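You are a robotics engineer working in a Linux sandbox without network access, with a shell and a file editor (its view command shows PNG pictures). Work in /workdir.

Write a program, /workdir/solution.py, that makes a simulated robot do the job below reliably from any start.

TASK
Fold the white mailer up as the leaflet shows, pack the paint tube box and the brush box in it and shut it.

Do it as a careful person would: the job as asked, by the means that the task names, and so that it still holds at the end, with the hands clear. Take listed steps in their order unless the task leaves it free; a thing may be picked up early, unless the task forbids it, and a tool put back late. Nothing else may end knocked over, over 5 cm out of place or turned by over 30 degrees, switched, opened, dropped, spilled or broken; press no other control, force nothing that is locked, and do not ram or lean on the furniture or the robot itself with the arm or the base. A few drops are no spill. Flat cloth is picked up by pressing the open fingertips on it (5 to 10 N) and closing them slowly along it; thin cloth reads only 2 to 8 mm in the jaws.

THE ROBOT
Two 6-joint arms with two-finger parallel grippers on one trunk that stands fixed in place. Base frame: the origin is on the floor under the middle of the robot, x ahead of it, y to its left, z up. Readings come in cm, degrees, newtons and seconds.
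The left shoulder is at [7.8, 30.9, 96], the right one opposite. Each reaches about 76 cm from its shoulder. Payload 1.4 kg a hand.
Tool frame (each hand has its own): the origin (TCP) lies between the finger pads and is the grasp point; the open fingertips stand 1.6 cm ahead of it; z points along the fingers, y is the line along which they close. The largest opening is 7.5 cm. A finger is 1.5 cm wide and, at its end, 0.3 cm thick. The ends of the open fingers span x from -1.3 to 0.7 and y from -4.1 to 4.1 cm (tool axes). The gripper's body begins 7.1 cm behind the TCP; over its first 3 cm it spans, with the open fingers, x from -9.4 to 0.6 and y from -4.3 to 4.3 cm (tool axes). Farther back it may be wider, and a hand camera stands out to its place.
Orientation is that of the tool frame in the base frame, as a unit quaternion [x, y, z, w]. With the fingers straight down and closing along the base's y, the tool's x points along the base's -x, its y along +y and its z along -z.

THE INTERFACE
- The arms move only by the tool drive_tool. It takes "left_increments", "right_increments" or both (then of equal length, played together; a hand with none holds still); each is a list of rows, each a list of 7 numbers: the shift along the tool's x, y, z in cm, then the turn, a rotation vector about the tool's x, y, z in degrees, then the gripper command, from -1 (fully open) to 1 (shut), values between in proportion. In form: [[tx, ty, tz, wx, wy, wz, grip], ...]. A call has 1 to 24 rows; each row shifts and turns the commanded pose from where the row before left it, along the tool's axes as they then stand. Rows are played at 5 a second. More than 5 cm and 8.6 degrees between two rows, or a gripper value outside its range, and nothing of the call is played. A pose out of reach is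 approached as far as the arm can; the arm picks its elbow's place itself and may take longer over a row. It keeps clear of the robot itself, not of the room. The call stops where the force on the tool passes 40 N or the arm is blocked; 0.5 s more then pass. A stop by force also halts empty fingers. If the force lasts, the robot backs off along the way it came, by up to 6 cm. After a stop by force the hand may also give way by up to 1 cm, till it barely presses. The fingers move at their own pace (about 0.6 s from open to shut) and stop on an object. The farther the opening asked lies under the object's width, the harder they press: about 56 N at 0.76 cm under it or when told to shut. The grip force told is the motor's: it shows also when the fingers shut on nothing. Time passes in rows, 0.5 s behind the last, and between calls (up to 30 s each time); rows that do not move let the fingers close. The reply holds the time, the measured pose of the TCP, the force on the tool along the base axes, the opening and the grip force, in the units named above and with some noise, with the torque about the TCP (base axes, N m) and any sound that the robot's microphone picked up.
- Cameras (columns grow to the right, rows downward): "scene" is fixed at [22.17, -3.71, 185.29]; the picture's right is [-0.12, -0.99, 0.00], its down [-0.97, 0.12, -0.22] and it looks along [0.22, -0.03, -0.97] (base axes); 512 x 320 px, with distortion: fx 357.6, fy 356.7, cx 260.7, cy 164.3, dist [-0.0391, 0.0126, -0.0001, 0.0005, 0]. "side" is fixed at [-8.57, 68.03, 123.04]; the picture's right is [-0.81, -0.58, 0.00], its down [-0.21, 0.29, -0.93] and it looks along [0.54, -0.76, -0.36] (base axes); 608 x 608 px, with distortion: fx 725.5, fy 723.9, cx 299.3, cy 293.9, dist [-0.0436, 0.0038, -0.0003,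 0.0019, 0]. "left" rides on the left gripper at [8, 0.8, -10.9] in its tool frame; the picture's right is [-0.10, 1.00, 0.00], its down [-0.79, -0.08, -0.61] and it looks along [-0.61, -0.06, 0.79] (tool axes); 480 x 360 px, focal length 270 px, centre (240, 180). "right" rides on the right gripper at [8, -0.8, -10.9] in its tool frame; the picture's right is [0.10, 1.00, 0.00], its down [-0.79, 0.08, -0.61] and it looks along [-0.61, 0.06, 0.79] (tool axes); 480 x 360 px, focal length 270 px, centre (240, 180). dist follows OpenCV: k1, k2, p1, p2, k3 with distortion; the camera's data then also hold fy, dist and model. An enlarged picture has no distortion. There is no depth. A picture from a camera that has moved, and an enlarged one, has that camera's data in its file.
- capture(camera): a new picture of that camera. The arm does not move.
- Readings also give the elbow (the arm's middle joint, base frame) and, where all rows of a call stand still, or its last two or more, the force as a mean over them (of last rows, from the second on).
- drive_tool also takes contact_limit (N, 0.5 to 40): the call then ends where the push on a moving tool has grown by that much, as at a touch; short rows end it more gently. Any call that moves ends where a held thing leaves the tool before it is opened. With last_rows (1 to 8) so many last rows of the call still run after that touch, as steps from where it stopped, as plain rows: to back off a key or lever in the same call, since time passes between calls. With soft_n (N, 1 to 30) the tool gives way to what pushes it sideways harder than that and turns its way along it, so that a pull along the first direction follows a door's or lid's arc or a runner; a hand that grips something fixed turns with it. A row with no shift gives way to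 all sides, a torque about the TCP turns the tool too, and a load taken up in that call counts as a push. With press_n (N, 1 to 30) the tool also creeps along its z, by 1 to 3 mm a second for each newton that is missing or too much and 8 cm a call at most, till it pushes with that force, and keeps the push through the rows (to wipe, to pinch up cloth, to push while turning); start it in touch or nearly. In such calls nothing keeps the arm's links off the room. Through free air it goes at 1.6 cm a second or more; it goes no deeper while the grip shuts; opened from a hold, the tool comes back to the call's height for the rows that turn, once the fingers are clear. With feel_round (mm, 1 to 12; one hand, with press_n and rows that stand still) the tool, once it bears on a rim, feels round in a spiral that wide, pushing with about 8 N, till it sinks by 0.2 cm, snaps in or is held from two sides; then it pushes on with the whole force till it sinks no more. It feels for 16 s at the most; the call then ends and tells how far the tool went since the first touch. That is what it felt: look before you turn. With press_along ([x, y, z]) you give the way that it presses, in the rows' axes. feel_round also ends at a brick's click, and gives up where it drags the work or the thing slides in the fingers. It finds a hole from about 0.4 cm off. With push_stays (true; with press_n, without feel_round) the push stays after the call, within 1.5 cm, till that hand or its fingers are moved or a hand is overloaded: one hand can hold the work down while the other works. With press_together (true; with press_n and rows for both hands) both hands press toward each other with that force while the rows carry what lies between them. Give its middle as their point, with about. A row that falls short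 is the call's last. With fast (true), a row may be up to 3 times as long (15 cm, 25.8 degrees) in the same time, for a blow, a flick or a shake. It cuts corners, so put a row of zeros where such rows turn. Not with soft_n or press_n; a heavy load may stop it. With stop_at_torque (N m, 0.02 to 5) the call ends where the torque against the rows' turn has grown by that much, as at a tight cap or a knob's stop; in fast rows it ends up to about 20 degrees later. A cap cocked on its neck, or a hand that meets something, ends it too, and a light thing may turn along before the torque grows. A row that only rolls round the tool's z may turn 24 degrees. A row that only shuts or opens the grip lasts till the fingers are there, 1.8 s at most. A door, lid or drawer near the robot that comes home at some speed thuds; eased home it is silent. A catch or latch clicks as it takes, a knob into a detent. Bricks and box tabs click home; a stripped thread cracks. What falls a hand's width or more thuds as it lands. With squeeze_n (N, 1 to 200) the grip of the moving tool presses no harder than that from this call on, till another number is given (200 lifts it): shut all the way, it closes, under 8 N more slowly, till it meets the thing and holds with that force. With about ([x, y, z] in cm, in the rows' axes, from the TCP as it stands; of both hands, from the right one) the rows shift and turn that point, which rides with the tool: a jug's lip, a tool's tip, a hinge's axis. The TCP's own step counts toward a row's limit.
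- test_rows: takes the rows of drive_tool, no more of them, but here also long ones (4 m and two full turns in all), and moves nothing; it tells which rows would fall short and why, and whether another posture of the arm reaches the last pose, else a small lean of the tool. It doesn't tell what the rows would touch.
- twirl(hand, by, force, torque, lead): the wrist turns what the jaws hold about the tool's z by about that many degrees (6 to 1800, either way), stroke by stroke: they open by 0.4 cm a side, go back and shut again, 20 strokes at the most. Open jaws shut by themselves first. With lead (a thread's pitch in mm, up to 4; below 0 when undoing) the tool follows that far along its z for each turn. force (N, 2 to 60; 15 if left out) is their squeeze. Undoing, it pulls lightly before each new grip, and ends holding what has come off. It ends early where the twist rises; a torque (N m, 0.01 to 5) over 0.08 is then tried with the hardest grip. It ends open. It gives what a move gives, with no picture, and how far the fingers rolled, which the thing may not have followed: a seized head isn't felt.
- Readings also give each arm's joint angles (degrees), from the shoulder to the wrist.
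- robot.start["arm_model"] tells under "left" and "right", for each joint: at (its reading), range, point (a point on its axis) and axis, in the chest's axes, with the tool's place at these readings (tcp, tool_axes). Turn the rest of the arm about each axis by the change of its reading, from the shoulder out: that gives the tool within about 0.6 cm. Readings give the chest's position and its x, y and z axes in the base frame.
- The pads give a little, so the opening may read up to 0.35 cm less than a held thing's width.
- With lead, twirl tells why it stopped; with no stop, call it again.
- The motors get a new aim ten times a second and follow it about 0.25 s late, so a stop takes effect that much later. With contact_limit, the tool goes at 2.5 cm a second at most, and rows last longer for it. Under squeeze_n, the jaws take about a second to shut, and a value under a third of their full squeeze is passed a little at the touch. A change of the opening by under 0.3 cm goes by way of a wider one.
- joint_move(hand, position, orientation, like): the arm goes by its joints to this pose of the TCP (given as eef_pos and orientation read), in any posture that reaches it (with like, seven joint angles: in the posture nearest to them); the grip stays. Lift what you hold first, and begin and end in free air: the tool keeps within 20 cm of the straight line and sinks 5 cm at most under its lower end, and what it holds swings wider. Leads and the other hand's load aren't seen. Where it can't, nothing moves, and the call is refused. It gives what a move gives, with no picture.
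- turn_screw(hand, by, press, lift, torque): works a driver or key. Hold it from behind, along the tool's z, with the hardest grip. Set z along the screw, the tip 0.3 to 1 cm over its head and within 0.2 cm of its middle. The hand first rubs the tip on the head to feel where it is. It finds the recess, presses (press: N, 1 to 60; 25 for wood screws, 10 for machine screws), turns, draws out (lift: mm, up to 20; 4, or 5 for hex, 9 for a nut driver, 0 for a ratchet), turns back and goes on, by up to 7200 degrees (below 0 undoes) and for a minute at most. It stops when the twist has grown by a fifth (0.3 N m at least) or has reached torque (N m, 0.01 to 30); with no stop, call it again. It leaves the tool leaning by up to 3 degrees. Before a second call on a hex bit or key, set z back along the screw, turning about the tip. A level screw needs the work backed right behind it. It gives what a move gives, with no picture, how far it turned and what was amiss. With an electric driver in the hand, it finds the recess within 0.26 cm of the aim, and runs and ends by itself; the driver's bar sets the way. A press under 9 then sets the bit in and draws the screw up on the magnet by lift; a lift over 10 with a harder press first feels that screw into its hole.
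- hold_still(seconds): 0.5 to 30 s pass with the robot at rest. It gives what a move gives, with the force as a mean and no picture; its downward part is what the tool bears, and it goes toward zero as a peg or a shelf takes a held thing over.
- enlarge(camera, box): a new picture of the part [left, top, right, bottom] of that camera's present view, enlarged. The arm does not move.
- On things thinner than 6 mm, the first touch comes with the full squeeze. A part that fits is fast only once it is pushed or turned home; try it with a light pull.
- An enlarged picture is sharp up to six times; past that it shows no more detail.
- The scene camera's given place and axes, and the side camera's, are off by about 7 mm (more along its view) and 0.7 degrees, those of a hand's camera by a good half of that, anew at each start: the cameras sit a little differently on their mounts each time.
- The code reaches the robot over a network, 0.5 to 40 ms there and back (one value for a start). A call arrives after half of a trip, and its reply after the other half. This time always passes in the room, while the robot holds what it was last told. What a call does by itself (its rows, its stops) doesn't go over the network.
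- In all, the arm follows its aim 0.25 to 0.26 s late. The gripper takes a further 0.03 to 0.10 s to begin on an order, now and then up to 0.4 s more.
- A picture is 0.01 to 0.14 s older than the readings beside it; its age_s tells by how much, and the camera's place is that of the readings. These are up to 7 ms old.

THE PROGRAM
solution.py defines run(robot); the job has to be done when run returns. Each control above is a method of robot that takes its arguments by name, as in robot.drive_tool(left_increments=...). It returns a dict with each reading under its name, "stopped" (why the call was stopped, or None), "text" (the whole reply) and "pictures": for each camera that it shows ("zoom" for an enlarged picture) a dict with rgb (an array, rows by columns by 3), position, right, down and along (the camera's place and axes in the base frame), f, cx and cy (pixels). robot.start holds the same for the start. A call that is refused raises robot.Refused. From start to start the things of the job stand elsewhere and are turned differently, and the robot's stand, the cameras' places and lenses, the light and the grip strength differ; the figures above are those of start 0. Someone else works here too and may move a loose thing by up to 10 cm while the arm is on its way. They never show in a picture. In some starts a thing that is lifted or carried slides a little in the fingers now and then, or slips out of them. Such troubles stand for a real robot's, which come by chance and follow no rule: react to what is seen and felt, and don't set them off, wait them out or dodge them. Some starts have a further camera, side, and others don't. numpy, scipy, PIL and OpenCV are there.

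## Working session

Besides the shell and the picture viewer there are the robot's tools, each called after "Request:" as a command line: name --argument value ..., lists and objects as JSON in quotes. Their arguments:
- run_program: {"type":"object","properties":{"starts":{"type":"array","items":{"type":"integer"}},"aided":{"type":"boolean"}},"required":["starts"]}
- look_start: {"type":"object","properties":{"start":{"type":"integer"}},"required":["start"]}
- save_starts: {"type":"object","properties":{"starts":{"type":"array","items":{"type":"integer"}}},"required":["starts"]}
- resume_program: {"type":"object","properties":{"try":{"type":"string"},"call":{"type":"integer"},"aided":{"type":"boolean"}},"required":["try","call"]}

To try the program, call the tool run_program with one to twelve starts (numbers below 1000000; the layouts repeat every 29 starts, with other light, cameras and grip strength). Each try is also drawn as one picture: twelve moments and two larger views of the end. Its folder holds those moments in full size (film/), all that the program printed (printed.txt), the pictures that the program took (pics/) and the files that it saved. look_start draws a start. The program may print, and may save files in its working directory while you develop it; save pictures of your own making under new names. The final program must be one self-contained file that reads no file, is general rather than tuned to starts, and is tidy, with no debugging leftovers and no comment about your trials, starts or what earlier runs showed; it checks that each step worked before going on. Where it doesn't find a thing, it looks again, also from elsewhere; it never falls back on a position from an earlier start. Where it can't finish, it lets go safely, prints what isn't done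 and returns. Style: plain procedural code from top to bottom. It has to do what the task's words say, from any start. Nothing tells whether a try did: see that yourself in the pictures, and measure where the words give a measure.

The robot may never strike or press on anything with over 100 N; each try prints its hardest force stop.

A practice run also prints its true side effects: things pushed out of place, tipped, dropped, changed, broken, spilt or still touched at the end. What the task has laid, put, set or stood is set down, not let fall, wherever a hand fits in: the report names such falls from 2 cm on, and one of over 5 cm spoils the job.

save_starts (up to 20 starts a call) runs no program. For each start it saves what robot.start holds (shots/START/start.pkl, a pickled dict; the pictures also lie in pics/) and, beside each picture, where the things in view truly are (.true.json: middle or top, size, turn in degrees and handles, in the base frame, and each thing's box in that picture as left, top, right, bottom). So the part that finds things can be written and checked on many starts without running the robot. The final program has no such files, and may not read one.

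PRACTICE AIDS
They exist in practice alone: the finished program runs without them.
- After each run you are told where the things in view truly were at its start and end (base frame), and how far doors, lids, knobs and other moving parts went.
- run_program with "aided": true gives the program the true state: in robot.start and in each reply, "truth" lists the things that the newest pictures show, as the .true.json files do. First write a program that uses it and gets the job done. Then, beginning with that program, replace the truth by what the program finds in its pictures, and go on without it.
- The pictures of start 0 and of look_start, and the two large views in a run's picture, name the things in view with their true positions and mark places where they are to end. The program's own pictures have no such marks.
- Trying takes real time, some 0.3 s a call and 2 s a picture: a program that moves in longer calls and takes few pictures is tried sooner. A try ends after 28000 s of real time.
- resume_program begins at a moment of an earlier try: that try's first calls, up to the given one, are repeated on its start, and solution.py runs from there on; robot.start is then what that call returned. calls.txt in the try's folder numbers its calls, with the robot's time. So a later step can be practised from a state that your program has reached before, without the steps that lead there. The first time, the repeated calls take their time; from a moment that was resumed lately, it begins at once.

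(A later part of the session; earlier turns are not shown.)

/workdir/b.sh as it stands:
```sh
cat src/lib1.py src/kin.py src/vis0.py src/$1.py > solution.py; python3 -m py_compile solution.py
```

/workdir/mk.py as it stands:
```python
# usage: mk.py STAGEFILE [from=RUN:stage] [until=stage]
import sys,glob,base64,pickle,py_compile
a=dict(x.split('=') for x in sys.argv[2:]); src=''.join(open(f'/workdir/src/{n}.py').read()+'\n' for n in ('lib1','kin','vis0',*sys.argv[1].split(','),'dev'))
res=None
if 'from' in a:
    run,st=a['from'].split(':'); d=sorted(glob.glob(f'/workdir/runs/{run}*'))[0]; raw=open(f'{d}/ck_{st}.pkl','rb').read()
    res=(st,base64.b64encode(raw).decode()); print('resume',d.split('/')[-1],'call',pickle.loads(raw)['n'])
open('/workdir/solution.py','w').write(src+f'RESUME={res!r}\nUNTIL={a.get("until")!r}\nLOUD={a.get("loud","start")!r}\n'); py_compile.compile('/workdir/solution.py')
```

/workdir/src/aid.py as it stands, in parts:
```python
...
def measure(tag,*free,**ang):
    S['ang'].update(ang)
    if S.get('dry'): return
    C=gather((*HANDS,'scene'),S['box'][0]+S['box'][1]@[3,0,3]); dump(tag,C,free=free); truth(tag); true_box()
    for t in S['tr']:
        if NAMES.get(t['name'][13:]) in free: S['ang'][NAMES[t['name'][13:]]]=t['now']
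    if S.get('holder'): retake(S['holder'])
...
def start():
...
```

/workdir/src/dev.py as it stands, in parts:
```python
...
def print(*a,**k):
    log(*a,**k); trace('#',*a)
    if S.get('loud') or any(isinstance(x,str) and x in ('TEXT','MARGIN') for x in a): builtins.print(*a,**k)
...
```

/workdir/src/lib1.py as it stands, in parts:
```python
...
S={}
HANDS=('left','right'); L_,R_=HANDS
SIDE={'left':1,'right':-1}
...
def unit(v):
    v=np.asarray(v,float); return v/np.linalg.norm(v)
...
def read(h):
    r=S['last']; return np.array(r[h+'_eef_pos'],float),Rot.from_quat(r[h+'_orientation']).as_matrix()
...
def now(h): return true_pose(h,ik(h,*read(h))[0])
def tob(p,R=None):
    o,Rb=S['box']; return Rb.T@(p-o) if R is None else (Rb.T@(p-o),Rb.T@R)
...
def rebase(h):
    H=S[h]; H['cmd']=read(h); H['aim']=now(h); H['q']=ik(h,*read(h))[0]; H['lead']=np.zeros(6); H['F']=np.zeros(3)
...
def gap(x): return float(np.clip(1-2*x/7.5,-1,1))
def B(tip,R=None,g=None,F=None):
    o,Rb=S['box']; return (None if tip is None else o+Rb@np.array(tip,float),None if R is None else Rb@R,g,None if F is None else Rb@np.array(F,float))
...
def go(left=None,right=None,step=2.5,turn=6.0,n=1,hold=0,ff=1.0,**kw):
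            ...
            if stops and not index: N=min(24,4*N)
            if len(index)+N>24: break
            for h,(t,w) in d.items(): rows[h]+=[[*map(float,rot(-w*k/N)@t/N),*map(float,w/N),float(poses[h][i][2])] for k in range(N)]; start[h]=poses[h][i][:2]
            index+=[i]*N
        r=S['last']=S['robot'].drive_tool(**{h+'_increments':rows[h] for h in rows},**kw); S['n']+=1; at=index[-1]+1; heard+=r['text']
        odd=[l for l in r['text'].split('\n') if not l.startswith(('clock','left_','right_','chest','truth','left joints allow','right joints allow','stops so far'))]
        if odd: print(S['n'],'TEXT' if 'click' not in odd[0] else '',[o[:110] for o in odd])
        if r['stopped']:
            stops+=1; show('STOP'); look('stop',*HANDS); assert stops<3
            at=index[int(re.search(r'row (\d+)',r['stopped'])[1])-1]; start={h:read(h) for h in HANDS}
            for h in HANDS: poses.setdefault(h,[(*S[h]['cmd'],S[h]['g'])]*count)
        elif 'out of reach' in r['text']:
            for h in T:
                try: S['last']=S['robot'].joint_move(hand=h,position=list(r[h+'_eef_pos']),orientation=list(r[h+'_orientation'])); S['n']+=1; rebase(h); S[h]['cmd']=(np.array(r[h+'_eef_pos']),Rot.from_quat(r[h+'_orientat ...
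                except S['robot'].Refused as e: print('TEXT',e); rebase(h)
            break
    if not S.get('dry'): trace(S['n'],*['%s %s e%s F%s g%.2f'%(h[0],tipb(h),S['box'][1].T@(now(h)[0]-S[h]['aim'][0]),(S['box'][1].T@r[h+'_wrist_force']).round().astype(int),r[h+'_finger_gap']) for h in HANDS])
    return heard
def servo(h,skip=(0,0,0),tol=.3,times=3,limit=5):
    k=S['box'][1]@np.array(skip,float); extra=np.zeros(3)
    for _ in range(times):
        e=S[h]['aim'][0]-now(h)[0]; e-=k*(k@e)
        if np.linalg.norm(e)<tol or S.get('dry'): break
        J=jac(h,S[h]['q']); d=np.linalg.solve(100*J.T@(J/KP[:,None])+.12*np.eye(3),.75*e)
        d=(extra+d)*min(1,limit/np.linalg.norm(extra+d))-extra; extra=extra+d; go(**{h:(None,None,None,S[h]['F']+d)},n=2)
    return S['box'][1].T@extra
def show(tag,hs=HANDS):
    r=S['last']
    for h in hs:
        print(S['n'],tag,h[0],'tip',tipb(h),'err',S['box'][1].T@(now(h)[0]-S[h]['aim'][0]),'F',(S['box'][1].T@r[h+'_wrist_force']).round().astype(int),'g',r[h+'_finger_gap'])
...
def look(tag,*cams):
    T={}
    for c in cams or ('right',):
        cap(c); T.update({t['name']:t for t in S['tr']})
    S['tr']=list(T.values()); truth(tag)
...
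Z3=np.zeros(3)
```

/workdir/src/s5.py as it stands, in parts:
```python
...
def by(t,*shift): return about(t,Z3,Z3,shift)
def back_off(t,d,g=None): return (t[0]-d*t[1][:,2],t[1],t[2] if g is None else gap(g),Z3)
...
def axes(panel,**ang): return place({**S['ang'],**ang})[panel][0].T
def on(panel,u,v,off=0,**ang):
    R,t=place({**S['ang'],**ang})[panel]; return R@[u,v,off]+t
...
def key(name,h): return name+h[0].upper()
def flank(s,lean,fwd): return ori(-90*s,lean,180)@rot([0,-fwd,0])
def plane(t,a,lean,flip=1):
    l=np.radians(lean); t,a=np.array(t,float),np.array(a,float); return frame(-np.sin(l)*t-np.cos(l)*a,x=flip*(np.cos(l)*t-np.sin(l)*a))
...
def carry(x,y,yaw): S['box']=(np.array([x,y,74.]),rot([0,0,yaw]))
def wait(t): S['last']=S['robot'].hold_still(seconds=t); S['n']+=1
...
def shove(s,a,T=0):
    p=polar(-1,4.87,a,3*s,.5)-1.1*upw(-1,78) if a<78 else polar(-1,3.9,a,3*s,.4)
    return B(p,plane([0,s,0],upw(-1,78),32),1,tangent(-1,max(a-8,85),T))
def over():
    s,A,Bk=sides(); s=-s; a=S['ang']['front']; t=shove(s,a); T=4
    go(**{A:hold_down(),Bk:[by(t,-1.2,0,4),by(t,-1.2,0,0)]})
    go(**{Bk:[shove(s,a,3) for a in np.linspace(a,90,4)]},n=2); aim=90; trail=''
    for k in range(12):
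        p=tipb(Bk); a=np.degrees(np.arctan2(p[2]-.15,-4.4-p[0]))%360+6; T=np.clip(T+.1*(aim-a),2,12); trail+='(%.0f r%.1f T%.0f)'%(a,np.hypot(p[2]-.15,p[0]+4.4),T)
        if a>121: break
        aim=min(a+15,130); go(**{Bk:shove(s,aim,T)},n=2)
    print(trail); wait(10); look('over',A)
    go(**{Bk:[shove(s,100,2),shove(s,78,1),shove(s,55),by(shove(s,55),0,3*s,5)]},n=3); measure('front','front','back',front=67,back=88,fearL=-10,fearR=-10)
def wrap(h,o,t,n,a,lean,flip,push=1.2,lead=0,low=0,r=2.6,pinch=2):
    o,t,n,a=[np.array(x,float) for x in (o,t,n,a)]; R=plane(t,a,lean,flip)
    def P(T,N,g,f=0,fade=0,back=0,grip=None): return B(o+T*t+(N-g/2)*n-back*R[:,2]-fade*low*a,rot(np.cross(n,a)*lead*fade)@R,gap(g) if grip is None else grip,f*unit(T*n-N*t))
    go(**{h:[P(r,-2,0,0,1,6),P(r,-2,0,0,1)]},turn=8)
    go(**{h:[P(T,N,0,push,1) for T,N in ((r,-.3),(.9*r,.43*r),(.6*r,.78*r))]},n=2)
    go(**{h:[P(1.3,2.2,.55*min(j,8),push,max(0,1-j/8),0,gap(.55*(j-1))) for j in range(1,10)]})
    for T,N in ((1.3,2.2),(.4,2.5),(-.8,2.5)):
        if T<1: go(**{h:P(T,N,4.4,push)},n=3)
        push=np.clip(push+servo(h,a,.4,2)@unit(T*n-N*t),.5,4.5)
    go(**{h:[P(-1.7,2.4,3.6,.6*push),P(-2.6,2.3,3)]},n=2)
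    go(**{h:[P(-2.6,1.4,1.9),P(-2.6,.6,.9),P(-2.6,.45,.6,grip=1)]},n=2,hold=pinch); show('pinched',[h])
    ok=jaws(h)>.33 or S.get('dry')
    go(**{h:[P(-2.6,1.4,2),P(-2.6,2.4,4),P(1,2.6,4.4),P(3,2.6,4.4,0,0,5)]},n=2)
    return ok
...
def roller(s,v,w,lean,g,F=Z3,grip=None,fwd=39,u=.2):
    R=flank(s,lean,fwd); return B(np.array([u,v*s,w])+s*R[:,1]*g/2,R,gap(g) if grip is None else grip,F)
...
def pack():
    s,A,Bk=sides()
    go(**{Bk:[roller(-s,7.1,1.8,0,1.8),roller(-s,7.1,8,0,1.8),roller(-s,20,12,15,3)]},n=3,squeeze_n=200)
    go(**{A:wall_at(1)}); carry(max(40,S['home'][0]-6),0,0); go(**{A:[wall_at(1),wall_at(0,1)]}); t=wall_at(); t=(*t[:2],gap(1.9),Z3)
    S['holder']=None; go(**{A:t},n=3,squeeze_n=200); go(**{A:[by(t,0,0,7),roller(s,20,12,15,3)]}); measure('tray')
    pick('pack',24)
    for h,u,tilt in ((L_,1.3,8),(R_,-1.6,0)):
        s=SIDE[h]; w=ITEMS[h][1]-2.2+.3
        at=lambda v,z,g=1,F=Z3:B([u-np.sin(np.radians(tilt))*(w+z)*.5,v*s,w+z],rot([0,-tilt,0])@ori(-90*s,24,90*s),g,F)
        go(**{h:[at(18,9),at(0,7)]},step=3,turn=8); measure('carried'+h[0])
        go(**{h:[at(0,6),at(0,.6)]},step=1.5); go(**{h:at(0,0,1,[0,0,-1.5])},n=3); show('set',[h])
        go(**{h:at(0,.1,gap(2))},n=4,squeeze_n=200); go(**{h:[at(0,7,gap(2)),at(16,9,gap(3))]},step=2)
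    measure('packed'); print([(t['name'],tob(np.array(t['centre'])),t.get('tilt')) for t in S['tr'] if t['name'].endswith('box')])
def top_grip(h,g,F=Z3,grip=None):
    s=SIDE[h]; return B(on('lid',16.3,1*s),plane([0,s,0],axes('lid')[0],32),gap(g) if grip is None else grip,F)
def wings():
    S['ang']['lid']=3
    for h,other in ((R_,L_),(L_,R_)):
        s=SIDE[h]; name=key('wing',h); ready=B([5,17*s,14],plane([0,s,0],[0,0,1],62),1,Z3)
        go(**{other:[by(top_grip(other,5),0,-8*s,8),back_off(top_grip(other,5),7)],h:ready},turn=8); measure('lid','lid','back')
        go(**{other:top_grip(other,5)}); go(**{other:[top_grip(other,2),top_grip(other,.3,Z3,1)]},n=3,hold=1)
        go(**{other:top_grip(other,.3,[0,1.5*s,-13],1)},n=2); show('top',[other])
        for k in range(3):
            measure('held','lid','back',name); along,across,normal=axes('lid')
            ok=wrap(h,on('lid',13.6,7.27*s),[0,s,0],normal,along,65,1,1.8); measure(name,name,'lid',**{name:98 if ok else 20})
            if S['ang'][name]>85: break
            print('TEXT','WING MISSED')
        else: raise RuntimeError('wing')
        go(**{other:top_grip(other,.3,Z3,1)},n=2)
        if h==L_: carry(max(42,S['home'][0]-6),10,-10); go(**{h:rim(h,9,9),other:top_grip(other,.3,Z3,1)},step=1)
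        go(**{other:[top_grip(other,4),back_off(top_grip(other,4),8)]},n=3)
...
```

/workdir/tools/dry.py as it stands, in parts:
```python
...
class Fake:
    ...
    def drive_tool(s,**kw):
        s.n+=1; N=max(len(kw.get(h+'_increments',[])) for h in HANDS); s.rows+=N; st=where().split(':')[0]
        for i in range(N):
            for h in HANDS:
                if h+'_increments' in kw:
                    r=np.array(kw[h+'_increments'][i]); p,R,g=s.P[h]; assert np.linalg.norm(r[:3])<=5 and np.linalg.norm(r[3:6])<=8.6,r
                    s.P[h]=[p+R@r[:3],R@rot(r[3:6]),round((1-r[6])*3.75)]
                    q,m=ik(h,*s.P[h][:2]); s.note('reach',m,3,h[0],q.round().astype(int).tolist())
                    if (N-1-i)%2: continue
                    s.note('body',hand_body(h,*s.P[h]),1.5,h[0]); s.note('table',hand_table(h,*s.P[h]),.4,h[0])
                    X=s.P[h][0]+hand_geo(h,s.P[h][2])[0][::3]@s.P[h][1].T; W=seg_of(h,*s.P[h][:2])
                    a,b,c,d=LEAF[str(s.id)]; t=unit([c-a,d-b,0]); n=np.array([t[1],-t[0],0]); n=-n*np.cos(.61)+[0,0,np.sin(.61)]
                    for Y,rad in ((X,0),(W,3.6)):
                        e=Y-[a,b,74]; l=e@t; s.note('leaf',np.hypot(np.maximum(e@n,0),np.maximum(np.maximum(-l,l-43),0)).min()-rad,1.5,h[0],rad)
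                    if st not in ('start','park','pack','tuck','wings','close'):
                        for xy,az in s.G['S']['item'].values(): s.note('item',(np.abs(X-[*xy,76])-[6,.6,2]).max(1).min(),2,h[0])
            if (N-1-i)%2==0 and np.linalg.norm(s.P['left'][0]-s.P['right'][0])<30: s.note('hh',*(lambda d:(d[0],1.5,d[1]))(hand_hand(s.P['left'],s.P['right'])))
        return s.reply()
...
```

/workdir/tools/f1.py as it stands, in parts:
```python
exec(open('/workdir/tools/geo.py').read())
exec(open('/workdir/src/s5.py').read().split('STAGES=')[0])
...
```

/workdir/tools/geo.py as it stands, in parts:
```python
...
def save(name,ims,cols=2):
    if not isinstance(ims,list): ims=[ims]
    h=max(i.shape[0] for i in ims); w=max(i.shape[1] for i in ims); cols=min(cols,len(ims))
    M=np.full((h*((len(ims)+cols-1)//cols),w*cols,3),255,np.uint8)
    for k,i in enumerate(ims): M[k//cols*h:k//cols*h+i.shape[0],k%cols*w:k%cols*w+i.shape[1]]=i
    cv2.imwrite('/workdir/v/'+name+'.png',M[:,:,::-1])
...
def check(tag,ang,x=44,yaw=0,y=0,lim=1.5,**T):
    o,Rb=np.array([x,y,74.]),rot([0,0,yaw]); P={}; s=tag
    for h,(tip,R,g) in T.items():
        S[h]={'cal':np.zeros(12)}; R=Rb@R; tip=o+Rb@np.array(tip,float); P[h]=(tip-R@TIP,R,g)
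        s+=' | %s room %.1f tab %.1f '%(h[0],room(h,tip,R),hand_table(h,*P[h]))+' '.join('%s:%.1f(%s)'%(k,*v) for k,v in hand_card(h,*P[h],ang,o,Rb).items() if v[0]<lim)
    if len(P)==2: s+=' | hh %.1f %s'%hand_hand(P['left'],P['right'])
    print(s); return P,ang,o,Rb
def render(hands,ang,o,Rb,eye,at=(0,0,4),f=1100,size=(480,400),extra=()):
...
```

```bash
cd /workdir && cp src/s5.py src/s6.py && python3 - <<'E'
s=open('src/s6.py').read()
s=s.replace("if a>121: break\n        aim=min(a+15,130)","if a>143 or T>9.5: break\n        aim=min(a+15,154)").replace("[shove(s,100,2),shove(s,78,1),shove(s,55),by(shove(s,55),0,3*s,5)]},n=3); measure('front','front','back',front=67","[shove(s,130,3),shove(s,100,1),shove(s,70),by(shove(s,70),0,3*s,5)]},n=3); measure('front','front','back',front=86")
s=s.replace("    go(**{h:[P(-1.7,2.4,3.6,.6*push),P(-2.6,2.3,3)]},n=2)\n","    look('w1',h); go(**{h:[P(-1.7,2.4,3.2,.6*push),P(-2.6,2.3,2.6)]},n=2); look('w2',h)\n")
s=s.replace("show('pinched',[h])\n    ok=jaws","show('pinched',[h]); look('w3',h)\n    ok=jaws")
i=s.index("def wings():")
s=s[:i]+'''def bend(h,o,t,n,a,r=2.6):
    R=plane(t,a,65); t=np.array(t,float)
    def P(b,f=0,back=0): b=np.radians(b); m=np.cos(b)*n-np.sin(b)*t; return B(o+r*(np.cos(b)*t+np.sin(b)*n)-.35*m-back*R[:,2],R,1,f*m)
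    go(**{h:[P(-35,0,6),P(-35)]},turn=8); go(**{h:[P(b,.04*b) for b in (0,25,50,75,98)]},n=2); servo(h,a,.3,1,2); look('bent',h)
    go(**{h:[P(60),P(30),P(30,0,5)]},n=2)
def wings():
    S['ang']['lid']=3
    for h,other in ((R_,L_),(L_,R_)):
        s=SIDE[h]; name=key('wing',h); ready=B([5,17*s,14],plane([0,s,0],[0,0,1],62),1,Z3)
        go(**{other:[by(top_grip(other,5),0,-8*s,8),back_off(top_grip(other,5),7)],h:ready},turn=8); measure('lid','lid','back')
        go(**{other:top_grip(other,5)}); go(**{other:[top_grip(other,2),top_grip(other,.3,Z3,1)]},n=3,hold=1)
        go(**{other:top_grip(other,.3,[0,1.5*s,-11],1)},n=2); show('top',[other])
        for k in range(3):
            measure('held','lid','back',name); along,across,normal=axes('lid')
            bend(h,on('lid',14.2,7.27*s),[0,s,0],normal,along); measure(name,name,'lid',**{name:50})
            if S['ang'][name]>38: break
            print('TEXT','WING MISSED')
        else: raise RuntimeError('wing')
        go(**{other:top_grip(other,.3,Z3,1)},n=2)
        if h==L_: carry(max(42,S['home'][0]-6),10,-10); go(**{h:rim(h,1.9,9,9),other:top_grip(other,.3,Z3,1)},step=1)
        go(**{other:[top_grip(other,4),back_off(top_grip(other,4),8)]},n=3)
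def rim(h,g,out=0,up=0,N=0,grip=None):
    s=SIDE[h]; return roller(s,7.95-g/2+out,3.2+up,6,g,[0,0,-N],grip,42,-1)
def tuck_grip(h,lid,tuck,g=None,N=0):
    s=SIDE[h]; return B(on('tuck',20,1*s,lid=lid,tuck=tuck),plane([0,s,0],axes('tuck',lid=lid,tuck=tuck)[0],42),1 if g is None else gap(g),[0,0,-N])
def tuck():
    A,Bk=L_,R_
    go(**{A:rim(A,2.4,.5,5),Bk:back_off(tuck_grip(Bk,3,0,5),5)},turn=8); measure('rim','lid','back','wingL','wingR')
    l=S['ang']['lid']; go(**{A:[rim(A,2.4,.2,2),rim(A,2.4,.2),rim(A,1,0,0,0,1)],Bk:tuck_grip(Bk,l,0,5)},n=3,hold=3,squeeze_n=30); show('rim',[A])
    go(**{A:rim(A,1,0,0,5,1)},n=2); go(**{Bk:[tuck_grip(Bk,l,0,2),tuck_grip(Bk,l,0)]},n=3,hold=1,squeeze_n=200); show('tuck',[Bk])
    go(**{Bk:[tuck_grip(Bk,l,t,None,N) for l,t,N in ((-5,25,1),(-12,50,3),(-20,75,4),(-26,106,5))]},n=2,hold=2); show('bent',[Bk]); look('bent',A)
    go(**{Bk:[tuck_grip(Bk,-8,75,None,2),tuck_grip(Bk,14,52),tuck_grip(Bk,4,54)]},n=3); t=tuck_grip(Bk,4,54,3)
    go(**{Bk:[t,back_off(t,6),by(back_off(t,6),0,-3,3)]},n=3); measure('bent','lid','tuck',lid=4,tuck=54)
    go(**{A:rim(A,1,0,.5,0,1)},n=2); carry(max(41,S['home'][0]-6),0,0); go(**{A:[rim(A,1,0,.5,0,1),rim(A,1,0,0,0,1)],Bk:B([0,-15,12],flank(-1,40,10),1)},step=1.5)
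    go(**{A:rim(A,2.2,.2)},n=3,squeeze_n=200); go(**{A:[rim(A,2.2,.2,3.5),B([-2,14,10],flank(1,40,10),1)]})
def wing_tips(lid,a,N=0,down=0,out=0):
    T={}
    for h,s in SIDE.items():
        R=flank(s,40,10); name=key('wing',h); p=on(name,15.5,9.7*s,-.15,**{'lid':lid,name:a})
        T[h]=B(p+[0,(.25+out)*s,0],R,1,[0,-N*s,-down])
    return T
def series(T): return {h:[t[h] for t in T] for h in T[0]}
def wings_in():
    for k in range(3):
        measure('wings','lid','back','wingL','wingR','tuck'); l=S['ang']['lid']; a=min(S['ang']['wingL'],S['ang']['wingR'])
        go(**series([wing_tips(l,a,0,0,3),wing_tips(l,a,0,0,.8)]))
        go(**series([wing_tips(l,b,N) for b,N in ((70,2),(85,3.7),(100,5))]),n=2); show('squeezed'); look('squeezed',*HANDS)
        S['ang']['back']=90
        go(**series([wing_tips(b,100,5,.025*b) for b in np.linspace(l,55,7)[1:]]),n=2,hold=2); show('entered'); look('entered',*HANDS)
        go(**series([wing_tips(55,90,1),wing_tips(50,90,0,0,2),wing_tips(35,90,0,0,5)]),n=2); measure('in','lid','back','wingL','wingR','tuck',lid=48,wingL=89,wingR=89)
        if S['ang']['lid']>33 and min(S['ang']['wingL'],S['ang']['wingR'])>82: return
        print('TEXT','WINGS OUT')
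    raise RuntimeError('wings in')
def astride(h,p,b,g,F=Z3,lean=50):
    b=np.radians(b); R=plane([0,SIDE[h],0],[-np.sin(b),0,np.cos(b)],lean)
    return B(np.array(p,float)+g/2*np.array([np.cos(b),0,np.sin(b)])-.6*R[:,0],R,gap(g) if g else 1,F)
def close():
    A,Bk=L_,R_; l0,t0=S['ang']['lid'],S['ang']['tuck']; r=2.7; hinge=on('back',9.3,0); extra=0
    face=lambda l,t:on('tuck',17.8+r,0,-.15,lid=l,tuck=t)
    stop=lambda off=0,F=0,z=0:astride(A,hinge+[.4+off,0,z-.9],-18,0,[-F,0,0],45)
    def push(l,t,more=0):
        c=face(l,t); a=c-on('lid',17.8,0,lid=l); b=c-hinge
        F=np.linalg.solve([[-a[2],a[0]],[-b[2],b[0]]],[min(.41*(t-t0),.215*t),min(.43*(l-l0)+3,.23*l)+more]); F=np.array([F[0],0,F[1]])-extra*unit(b)
        return {A:stop(0,F[0]),Bk:astride(Bk,c,38,3.4,F)}
    def reach():
        t=S[Bk]['aim'][0]; c=face(*state)+S['box'][1].T@(now(Bk)[0]-t); return np.linalg.norm((c-hinge-[(S['box'][1].T@(now(A)[0]-S[A]['aim'][0]))[0],0,0])[::2])-np.linalg.norm(face(*state)-hinge)
    t=astride(Bk,face(l0,t0-20),38,3.4)
    go(**{A:[by(stop(2),0,6,6),stop(2,0,1),stop(.8)],Bk:[by(t,0,-6,4),t,t]},turn=8); go(**{A:stop(0,0)},n=2)
    l=l0+3; state=(l,113)
    go(**series([push(l,t) for t in np.linspace(t0,113,6)]),n=2)
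    for k in range(4):
        e=reach(); print('reach',e,extra); look('folded',*HANDS)
        if abs(e)<.12 or k==3: break
        extra=np.clip(extra+3*e,-3,4); go(**push(*state),n=2)
    show('folded')
    for l in (60,67,75):
        go(**push(l,113,6),n=3); state=(l,113); print('reach',reach()); look('closing',*HANDS)
    show('inserted'); top=lambda l:on('lid',15.2,0,-.15,lid=l)
    press=lambda l,b,g,F:astride(Bk,top(l)-g*np.array([np.cos(np.radians(b)),0,np.sin(np.radians(b))]),b,g,F)
    go(**{A:stop(0,4),Bk:press(77,24,3.8,[4,0,-4])},n=3); go(**{A:stop(0,0),Bk:press(80,10,4.8,[0,0,-6])},n=3); look('handed',*HANDS)
    go(**{Bk:press(91,10,4.8,[0,0,-9])},n=4,hold=2); show('closed'); measure('closed','lid','front','back',lid=90,tuck=90)
    go(**{A:stop(0,4),Bk:press(91,12,3,[4,0,-7])},n=4,hold=2); show('squared'); look('squared',*HANDS); wait(10)
    go(**{A:stop(0,0),Bk:press(91,10,4.8,[0,0,-3])},n=4); go(**{A:[stop(1.5),by(stop(2),0,8,8)],Bk:[by(press(90,10,4.8,Z3),0,0,2),by(press(90,10,4.8,Z3),0,-10,8)]},n=3)
    measure('shut','lid','front','back'); wait(30); look('end','scene',*HANDS)
STAGES=[start,park,scoop,crease,lid_up,zfold,front,over,fear,bear,side1,swap,ears2,side2,pack,wings,tuck,wings_in,close]
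'''
s=s.replace("for h,u,tilt in ((L_,1.3,8),(R_,-1.6,0))","for h,u,tilt in ((L_,1.5,8),(R_,-1.2,0))")
open('src/s6.py','w').write(s)
s=open('src/lib1.py').read()
s=s.replace("""stops+=1; show('STOP'); look('stop',*HANDS); assert stops<3
""","""stops+=1; show('STOP'); print('STOP cmd',[np.linalg.norm(start[h][0]-read(h)[0]) for h in start]); look('stop',*HANDS)
            if stops>1:
                for h in HANDS: rebase(h)
                break
""")
open('src/lib1.py','w').write(s)
s=open('tools/dry.py').read()
s=s.replace("'wings','close')","'wings','close','wings_in')")
open('tools/dry.py','w').write(s)
E
python3 mk.py aid,s6 loud=none && python3 tools/dry.py 0 2 7; sed -n 90,140p tools/geo.py
```

```text
start 0 [41.1 -4.9] rows 1320 calls 242
start 2 [48.6  7.9] rows 1319 calls 242
   crease:4 table 0.3 r
   crease:6 table 0.3 r
start 7 [28.4  5. ] rows 1344 calls 248
   side2:0 hh 1.2 wrists
    W=(seg_of(h,p,R)-o)@Rb
    for k,(Rk,t) in place(ang).items():
        if k in skip: continue
        Y=(W-t)@Rk; Q=np.array(PANELS[k][3]); a=Q[:,None]; e=np.roll(Q,-1,0)[:,None]-a
        s=(((Y[:,:2]-a)*e).sum(2)/(e*e).sum(2)).clip(0,1); d2=np.linalg.norm(Y[:,:2]-a-s[...,None]*e,axis=2).min(0)
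        d=np.hypot(np.where(inside(Q,Y[:,:2]),0,d2),Y[:,2]).min()-3.6
        if d<out.get(k,(2,))[0]: out[k]=(round(float(d),2),'wrist')
    return {k:(v[0],str(v[1])) for k,v in out.items()}
def check(tag,ang,x=44,yaw=0,y=0,lim=1.5,**T):
    o,Rb=np.array([x,y,74.]),rot([0,0,yaw]); P={}; s=tag
    for h,(tip,R,g) in T.items():
        S[h]={'cal':np.zeros(12)}; R=Rb@R; tip=o+Rb@np.array(tip,float); P[h]=(tip-R@TIP,R,g)
        s+=' | %s room %.1f tab %.1f '%(h[0],room(h,tip,R),hand_table(h,*P[h]))+' '.join('%s:%.1f(%s)'%(k,*v) for k,v in hand_card(h,*P[h],ang,o,Rb).items() if v[0]<lim)
    if len(P)==2: s+=' | hh %.1f %s'%hand_hand(P['left'],P['right'])
    print(s); return P,ang,o,Rb
def render(hands,ang,o,Rb,eye,at=(0,0,4),f=1100,size=(480,400),extra=()):
    eye=o+Rb@np.array(eye,float); F=frame(o+Rb@np.array(at,float)-eye,y=[0.001,0,-1]); W,H=size
    c=dict(position=eye,right=F[:,0],down=F[:,1],along=F[:,2],f=f,cx=W/2,cy=H/2)
    im=np.full((H,W,3),(150,190,150),np.float32); zb=np.full((H,W),1e9); yy,xx=np.mgrid[:H,:W]
    ray=np.stack([(xx-W/2)/f,(yy-H/2)/f,np.ones((H,W))],-1)@F.T
    def poly(V,col,edge=False):
        if ((V-eye)@F[:,2]).min()<3: return
        n=np.cross(V-V.mean(0),np.roll(V,-1,0)-V.mean(0)).sum(0)
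        if np.linalg.norm(n)<1e-9: return
        n=unit(n); q=np.round(proj(c,V)*16).astype(np.int32); x0,y0=np.clip(q.min(0)//16-1,0,[W,H]); x1,y1=np.clip(q.max(0)//16+2,0,[W,H])
        if x1<=x0 or y1<=y0: return
        m=np.zeros((y1-y0,x1-x0),np.uint8); qq=[q-[x0*16,y0*16]]; cv2.fillPoly(m,qq,1,shift=4)
        if edge: cv2.polylines(m,qq,True,2,1,shift=4)
        z=((V[0]-eye)@n)/(ray[y0:y1,x0:x1]@n+1e-9); k=(m>0)&(z<zb[y0:y1,x0:x1])&(z>0)
        zb[y0:y1,x0:x1][k]=z[k]; sh=.55+.45*abs(n@unit([-.4,.3,.85])); im[y0:y1,x0:x1][k]=np.array(col)*sh; im[y0:y1,x0:x1][k&(m==2)]=60
    for k,(R,t) in place(ang).items():
        for w in (-.15,.15): poly(o+(np.c_[np.array(PANELS[k][3]),np.full(len(PANELS[k][3]),w)]@R.T+t)@Rb.T,(255,250,235) if w>0 else (235,215,170),True)
    todo=[(v,(90,120,255) if h=='left' else (255,110,90)) for h,(p,R,g) in hands.items() for v in parts(h,p,R,g).values()]+list(extra)
    for v,col in todo:
        Hh=ConvexHull(v)
        for t,e in zip(Hh.simplices,Hh.equations):
            if e[:3]@eye+e[3]>0: poly(v[t],col)
    return im.clip(0,255).astype(np.uint8)
```

```bash
cd /workdir && cat > tools/c4.py <<'E'
exec(open('/workdir/tools/geo.py').read()); exec(open('/workdir/src/s6.py').read().replace('STAGES=','#'))
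TRAY={'front':84,'back':91}
for n in 'LR': TRAY.update({'fear'+n:90,'bear'+n:90,'outer'+n:90,'top'+n:82,'inner'+n:98})
carry(41,0,0); ims=[]
def ck(tag,ang,eye=None,**T):
    S['ang']={**TRAY,**ang}; o,Rb=S['box']
    r=check(tag,S['ang'],o[0],0,o[1],1.0,**{h:(*tob(t[0],t[1]),max(.3,(1-t[2])*3.75)) for h,t in T.items()})
    if eye: ims.append(render(*r,eye))
S['ang']={**TRAY,'wingL':52,'wingR':52,'tuck':54,'lid':3}
ck('rim',S['ang'],left=rim(L_,2.4,.2),right=tuck_grip(R_,3,0,2))
ck('w0',S['ang'],**wing_tips(3,52,0,0,.8))
for l in (3,30,55):
    S['ang'].update(wingL=100,wingR=100,lid=l); ck('w%d'%l,S['ang'],(-50,-25,25) if l==55 else None,**wing_tips(l,100))
S['ang'].update(wingL=89,wingR=89); hinge=on('back',9.3,0); stop=astride(L_,hinge+[.4,0,-.9],-18,0,Z3,45)
for l,t in ((48,54),(50,85),(50,113),(67,113),(75,113)):
    S['ang'].update(lid=l,tuck=t); ck('p%d,%d'%(l,t),S['ang'],(-12,60,12) if t==113 and l!=67 else None,left=stop,right=astride(R_,on('tuck',20.5,0,-.15),38,3.4))
for l,t,b,g in ((77,100,24,3.8),(80,97,10,4.8),(91,90,10,4.8),(91,90,12,3)):
    S['ang'].update(lid=l,tuck=t); ck('q%d,%d'%(l,t),S['ang'],(-40,35,25) if g==3 else None,left=stop,right=astride(R_,on('lid',15.2,0,-.15)-g*np.array([np.cos(np.radians(b)),0,np.sin(np.radians(b))]),b,g))
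save('a',ims)
E
python3 tools/c4.py
```

```text
rim | l room 11.8 tab 4.2 front:1.0(f-1_1) tuck:-0.1(f-1_2) fearL:0.7(f-1_1) outerL:0.8(f+1_0) topL:0.5(f-1_0) innerL:0.3(f-1_0) | r room 17.5 tab 16.9 tuck:0.6(f+1_0) | hh 4.3 wristL
w0 | l room 17.0 tab 12.3 wingL:0.2(f-1_0) | r room 17.0 tab 12.3 wingR:0.2(f+1_0) | hh 15.2 f-1_0/f-1_0
w3 | l room 16.4 tab 12.3 lid:0.9(f-1_0) wingL:-0.1(f-1_0) | r room 16.4 tab 12.3 lid:0.9(f+1_0) wingR:-0.1(f+1_0) | hh 11.1 f-1_0/f-1_0
w30 | l room 13.8 tab 10.4 lid:0.7(f-1_0) wingL:-0.1(f-1_0) | r room 13.8 tab 10.4 lid:0.7(f+1_0) wingR:-0.1(f+1_0) | hh 11.1 f-1_0/f-1_0
w55 | l room 12.6 tab 7.7 lid:0.6(f-1_0) topL:0.9(f+1_0) innerL:1.0(f+1_0) wingL:-0.1(f-1_0) | r room 12.6 tab 7.7 lid:0.6(f+1_0) topR:0.9(f-1_0) innerR:1.0(f-1_0) wingR:-0.1(f+1_0) | hh 11.1 f-1_0/f-1_0
p48,54 | l room 13.4 tab 5.5 back:-0.1(f-1_0) lid:0.1(f-1_0) | r room 10.4 tab 11.0 tuck:-0.1(f+1_0) | hh 4.6 f-1_1/f-1_0
p50,85 | l room 13.4 tab 5.5 back:-0.1(f-1_0) lid:0.1(f-1_0) | r room 10.4 tab 9.4 lid:0.5(f-1_0) tuck:0.0(f+1_0) | hh 4.2 f-1_1/f-1_0
p50,113 | l room 13.4 tab 5.5 back:-0.1(f-1_0) lid:0.1(f-1_0) | r room 11.0 tab 8.7 lid:0.6(f-1_0) tuck:-0.0(f+1_0) | hh 3.4 f-1_1/f-1_0
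p67,113 | l room 13.4 tab 5.5 back:-0.1(f-1_0) lid:0.1(f-1_0) | r room 10.5 tab 6.4 front:1.0(f+1_0) lid:0.2(f-1_0) tuck:-0.0(f+1_0) | hh 3.5 f-1_0/f-1_0
p75,113 | l room 13.4 tab 5.5 back:-0.1(f-1_0) lid:0.1(f-1_0) | r room 10.5 tab 5.3 front:0.1(f+1_0) lid:-0.0(f-1_0) tuck:0.0(f+1_0) | hh 3.4 f-1_0/f-1_0
q77,100 | l room 13.4 tab 5.5 back:-0.1(f-1_0) lid:0.1(f-1_0) | r room 12.7 tab 6.0 front:0.6(f+1_0) lid:0.0(f-1_0) tuck:0.7(f+1_0) | hh 4.4 f-1_0/f-1_0
q80,97 | l room 13.4 tab 5.5 back:-0.1(f-1_0) lid:0.1(f-1_0) | r room 15.7 tab 6.4 lid:0.0(f-1_0) | hh 4.6 body/f-1_3
q91,90 | l room 13.4 tab 5.5 back:-0.1(f-1_0) lid:0.1(f-1_0) | r room 15.5 tab 5.2 lid:0.0(f-1_0) | hh 4.7 body/f-1_3
q91,90 | l room 13.4 tab 5.5 back:-0.1(f-1_0) lid:0.1(f-1_0) | r room 15.7 tab 5.3 front:0.1(f+1_0) lid:-0.0(f-1_0) tuck:0.2(f+1_0) | hh 4.7 body/body
```

View /workdir/v/a.png

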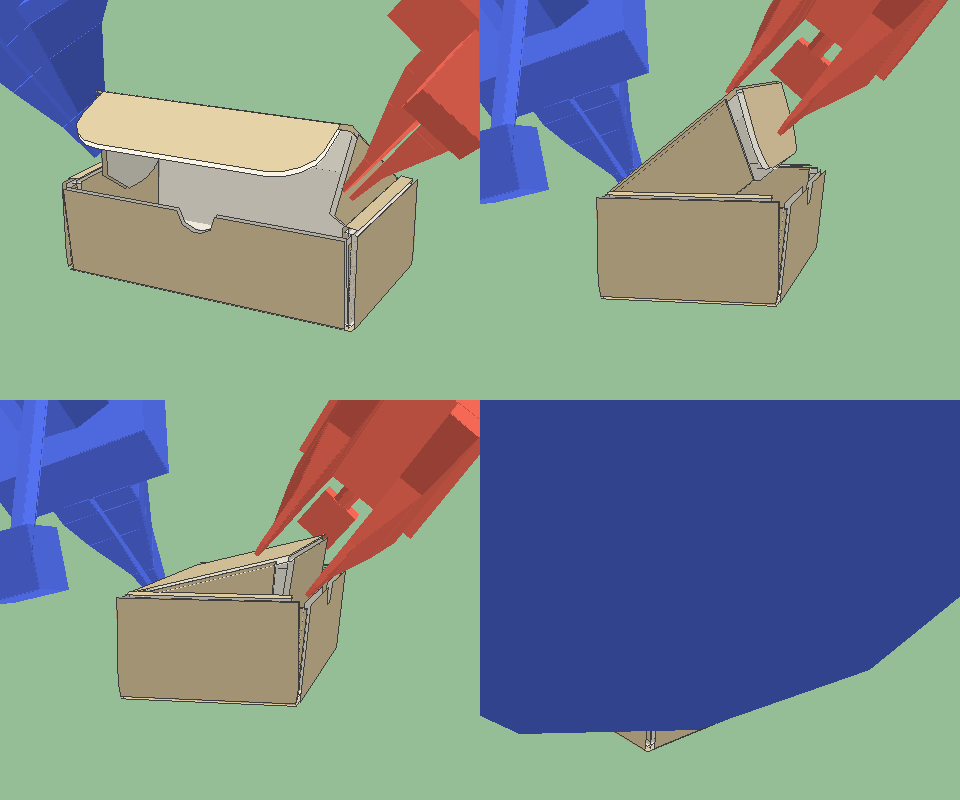

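```bash
cd /workdir && sed -i 's/return roller(s,7.95-g\/2+out,3.2+up,6,g/return roller(s,7.95-g\/2+out,3.2+up,12,g/' src/s6.py && python3 mk.py aid,s6 loud=none from=050_start7:pack
```

```text
resume 050_start7 call 219
```

Request:
resume_program --try "050_start7" --call 219 --aided true

```text
start 7: the program crashed; ended at 359 s after 3 calls; force stops 2, the hardest at 40 N; side effects: none; picture: runs/053_start7/film.png
truly, at the start (base frame, cm): white mailer middle [28.4, 5.0, 74.1], turned -108.0 degrees; paint tube box middle [43.0, -14.7, 76.0], turned -134.0 degrees; white mailer inside top [28.8, 4.9, 74.3], turned -108.0 degrees; brush box middle [42.1, 26.5, 75.5], turned -48.0 degrees; white mailer left inner wall middle [33.5, 20.5, 74.1], turned to -0.0 degrees (shut 90.0, open 0.0); white mailer left wall top middle [32.7, 17.9, 74.1], turned to -0.0 degrees (shut 90.0, open 0.0); white mailer left outer wall middle [31.8, 15.2, 74.1], turned to -0.0 degrees (shut 90.0, open 0.0); white mailer left front ear middle [25.1, 16.4, 74.1], turned to -0.0 degrees (shut 90.0, open 0.0); white mailer left back ear middle [37.8, 12.2, 74.1], turned to 0.0 degrees (shut 90.0, open 0.0); white mailer left lid wing middle [44.1, 9.2, 74.1], turned to 0.0 degrees (shut 90.0, open 0.0); white mailer front wall middle [21.9, 7.1, 74.1], turned to 0.0 degrees (shut 90.0, open 0.0); white mailer back wall middle [34.9, 2.8, 74.1], turned to -0.0 degrees (shut 90.0, open 0.0); white mailer lid middle [41.3, 0.7, 74.1], turned to -0.0 degrees (shut 90.0, open 0.0); white mailer tuck flap middle [47.3, -1.3, 74.1], turned to -0.0 degrees (shut 90.0, open 0.0); white mailer right front ear middle [19.0, -2.3, 74.1], turned to -0.0 degrees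 (shut 90.0, open 0.0); white mailer right back ear middle [31.7, -6.5, 74.1], turned to 0.0 degrees (shut 90.0, open 0.0)
truly, at the end (base frame, cm): white mailer middle [30.5, 11.3, 78.4], turned -112.0 degrees; paint tube box middle [38.0, -1.1, 76.3], turned -90.0 degrees; white mailer inside top [30.7, 11.2, 78.0], turned -112.0 degrees; brush box middle [50.2, 38.7, 75.5], turned 0.0 degrees; white mailer right lid wing middle [36.8, -0.9, 74.1], turned to -0.0 degrees (shut 90.0, open 0.0); white mailer front wall middle [28.6, 12.1, 84.9], turned to 0.7 degrees (shut 90.0, open 0.0); white mailer right front ear middle [24.9, 3.0, 84.7], turned to 0.5 degrees (shut 90.0, open 0.0); white mailer right inner wall middle [24.4, -3.8, 78.4], turned to 0.3 degrees (shut 90.0, open 0.0); white mailer left front ear middle [32.3, 21.2, 84.8], turned to 1.2 degrees (shut 90.0, open 0.0); white mailer tuck flap middle [46.0, 5.0, 74.2], turned to 0.6 degrees (shut 90.0, open 0.0); white mailer right wall top middle [25.4, -1.3, 78.4], turned to 0.1 degrees (shut 90.0, open 0.0); white mailer lid middle [40.2, 7.4, 74.2], turned to 0.3 degrees (shut 90.0, open 0.0); white mailer right back ear middle [30.1, 0.8, 74.2], turned to 0.1 degrees (shut 90.0, open 0.0); white mailer right outer wall middle [26.4, 1.3, 78.4], turned to 0.2 degrees (shut 90.0, open 0.0); mailer leaflet middle [67.2, 4.7, 87.3], turned -105.0 degrees; white mailer left lid wing middle [43.6, 15.6, 74.2], turned to 0.4 degrees (shut 90.0, open 0.0)
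truly, parts that move: white mailer left inner wall turns from 90 (shut) to 0 (open) degrees: -0 at the start, -0 to 22 on the way, 9.2 at the end; white mailer left wall top turns from 90 (shut) to 0 (open) degrees: -0 at the start, -0 to 10.3 on the way, 0.7 at the end; white mailer left outer wall turns from 90 (shut) to 0 (open) degrees: -0 at the start, -0 to 6.7 on the way, 0.1 at the end; white mailer left front ear turns from 90 (shut) to 0 (open) degrees: -0 at the start, -0 to 1.2 on the way, 1.2 at the end; white mailer left back ear turns from 90 (shut) to 0 (open) degrees: 0 at the start, -9.9 to 0.2 on the way, -0.1 at the end; white mailer left lid wing turns from 90 (shut) to 0 (open) degrees: 0 at the start, 0 to 0.4 on the way, 0.4 at the end; white mailer front wall turns from 90 (shut) to 0 (open) degrees: 0 at the start, -1.8 to 1.1 on the way, 0.7 at the end; white mailer back wall turns from 90 (shut) to 0 (open) degrees: -0 at the start, -0 to 141 on the way, 71.8 at the end
Traceback (most recent call last):
  File "solution.py", line 686, in run
    f(); checkpoint(f.__name__)
    ~^^
  File "solution.py", line 592, in wings
    go(**{other:[by(top_grip(other,5),0,-8*s,8),back_off(top_grip(other,5),7)],h:ready},turn=8); measure('lid','lid','back')
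                                                                                                 ~~~~~~~^^^^^^^^^^^^^^^^^^^^
  File "solution.py", line 339, in measure
    C=gather((*HANDS,'scene'),S['box'][0]+S['box'][1]@[3,0,3]); dump(tag,C,free=free); truth(tag); true_box()
  File "solution.py", line 330, in gather
    if c=='scene': S['cam_scene']=S['robot'].start['pictures']['scene'] if 'cam_scene' not in S else S['cam_scene']; C[c]=zoom('scene',centre,rad)
                                  ~~~~~~~~~~~~~~~~~~~~~~~~~~~~^^^^^^^^^
KeyError: 'scene'
```

```bash
cd /workdir; for d in runs/052_*; do echo $d $(stat -c %y $d/ck_start.pkl $d/ck_fear.pkl $d/ck_pack.pkl $d/film.png | cut -c12-19); done; df -h /workdir | tail -1; du -sh runs; python3 mk.py aid,s6 loud=none
```

```text
runs/052_start0 02:26:59 02:33:11 02:40:55 00:00:00
runs/052_start11 02:27:26 02:33:22 02:40:03 00:00:00
runs/052_start13 02:27:27 02:33:24 02:39:53 00:00:00
runs/052_start2 02:27:00 02:33:41 02:41:02 00:00:00
runs/052_start4 02:27:26 02:34:45 02:41:11 00:00:00
runs/052_start5 02:26:55 02:33:27 02:40:13 00:00:00
runs/052_start7 02:26:54 02:33:16 02:39:52 00:00:00
/dev/vda        252G  2.4G   79G   3% /
977M	runs
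```

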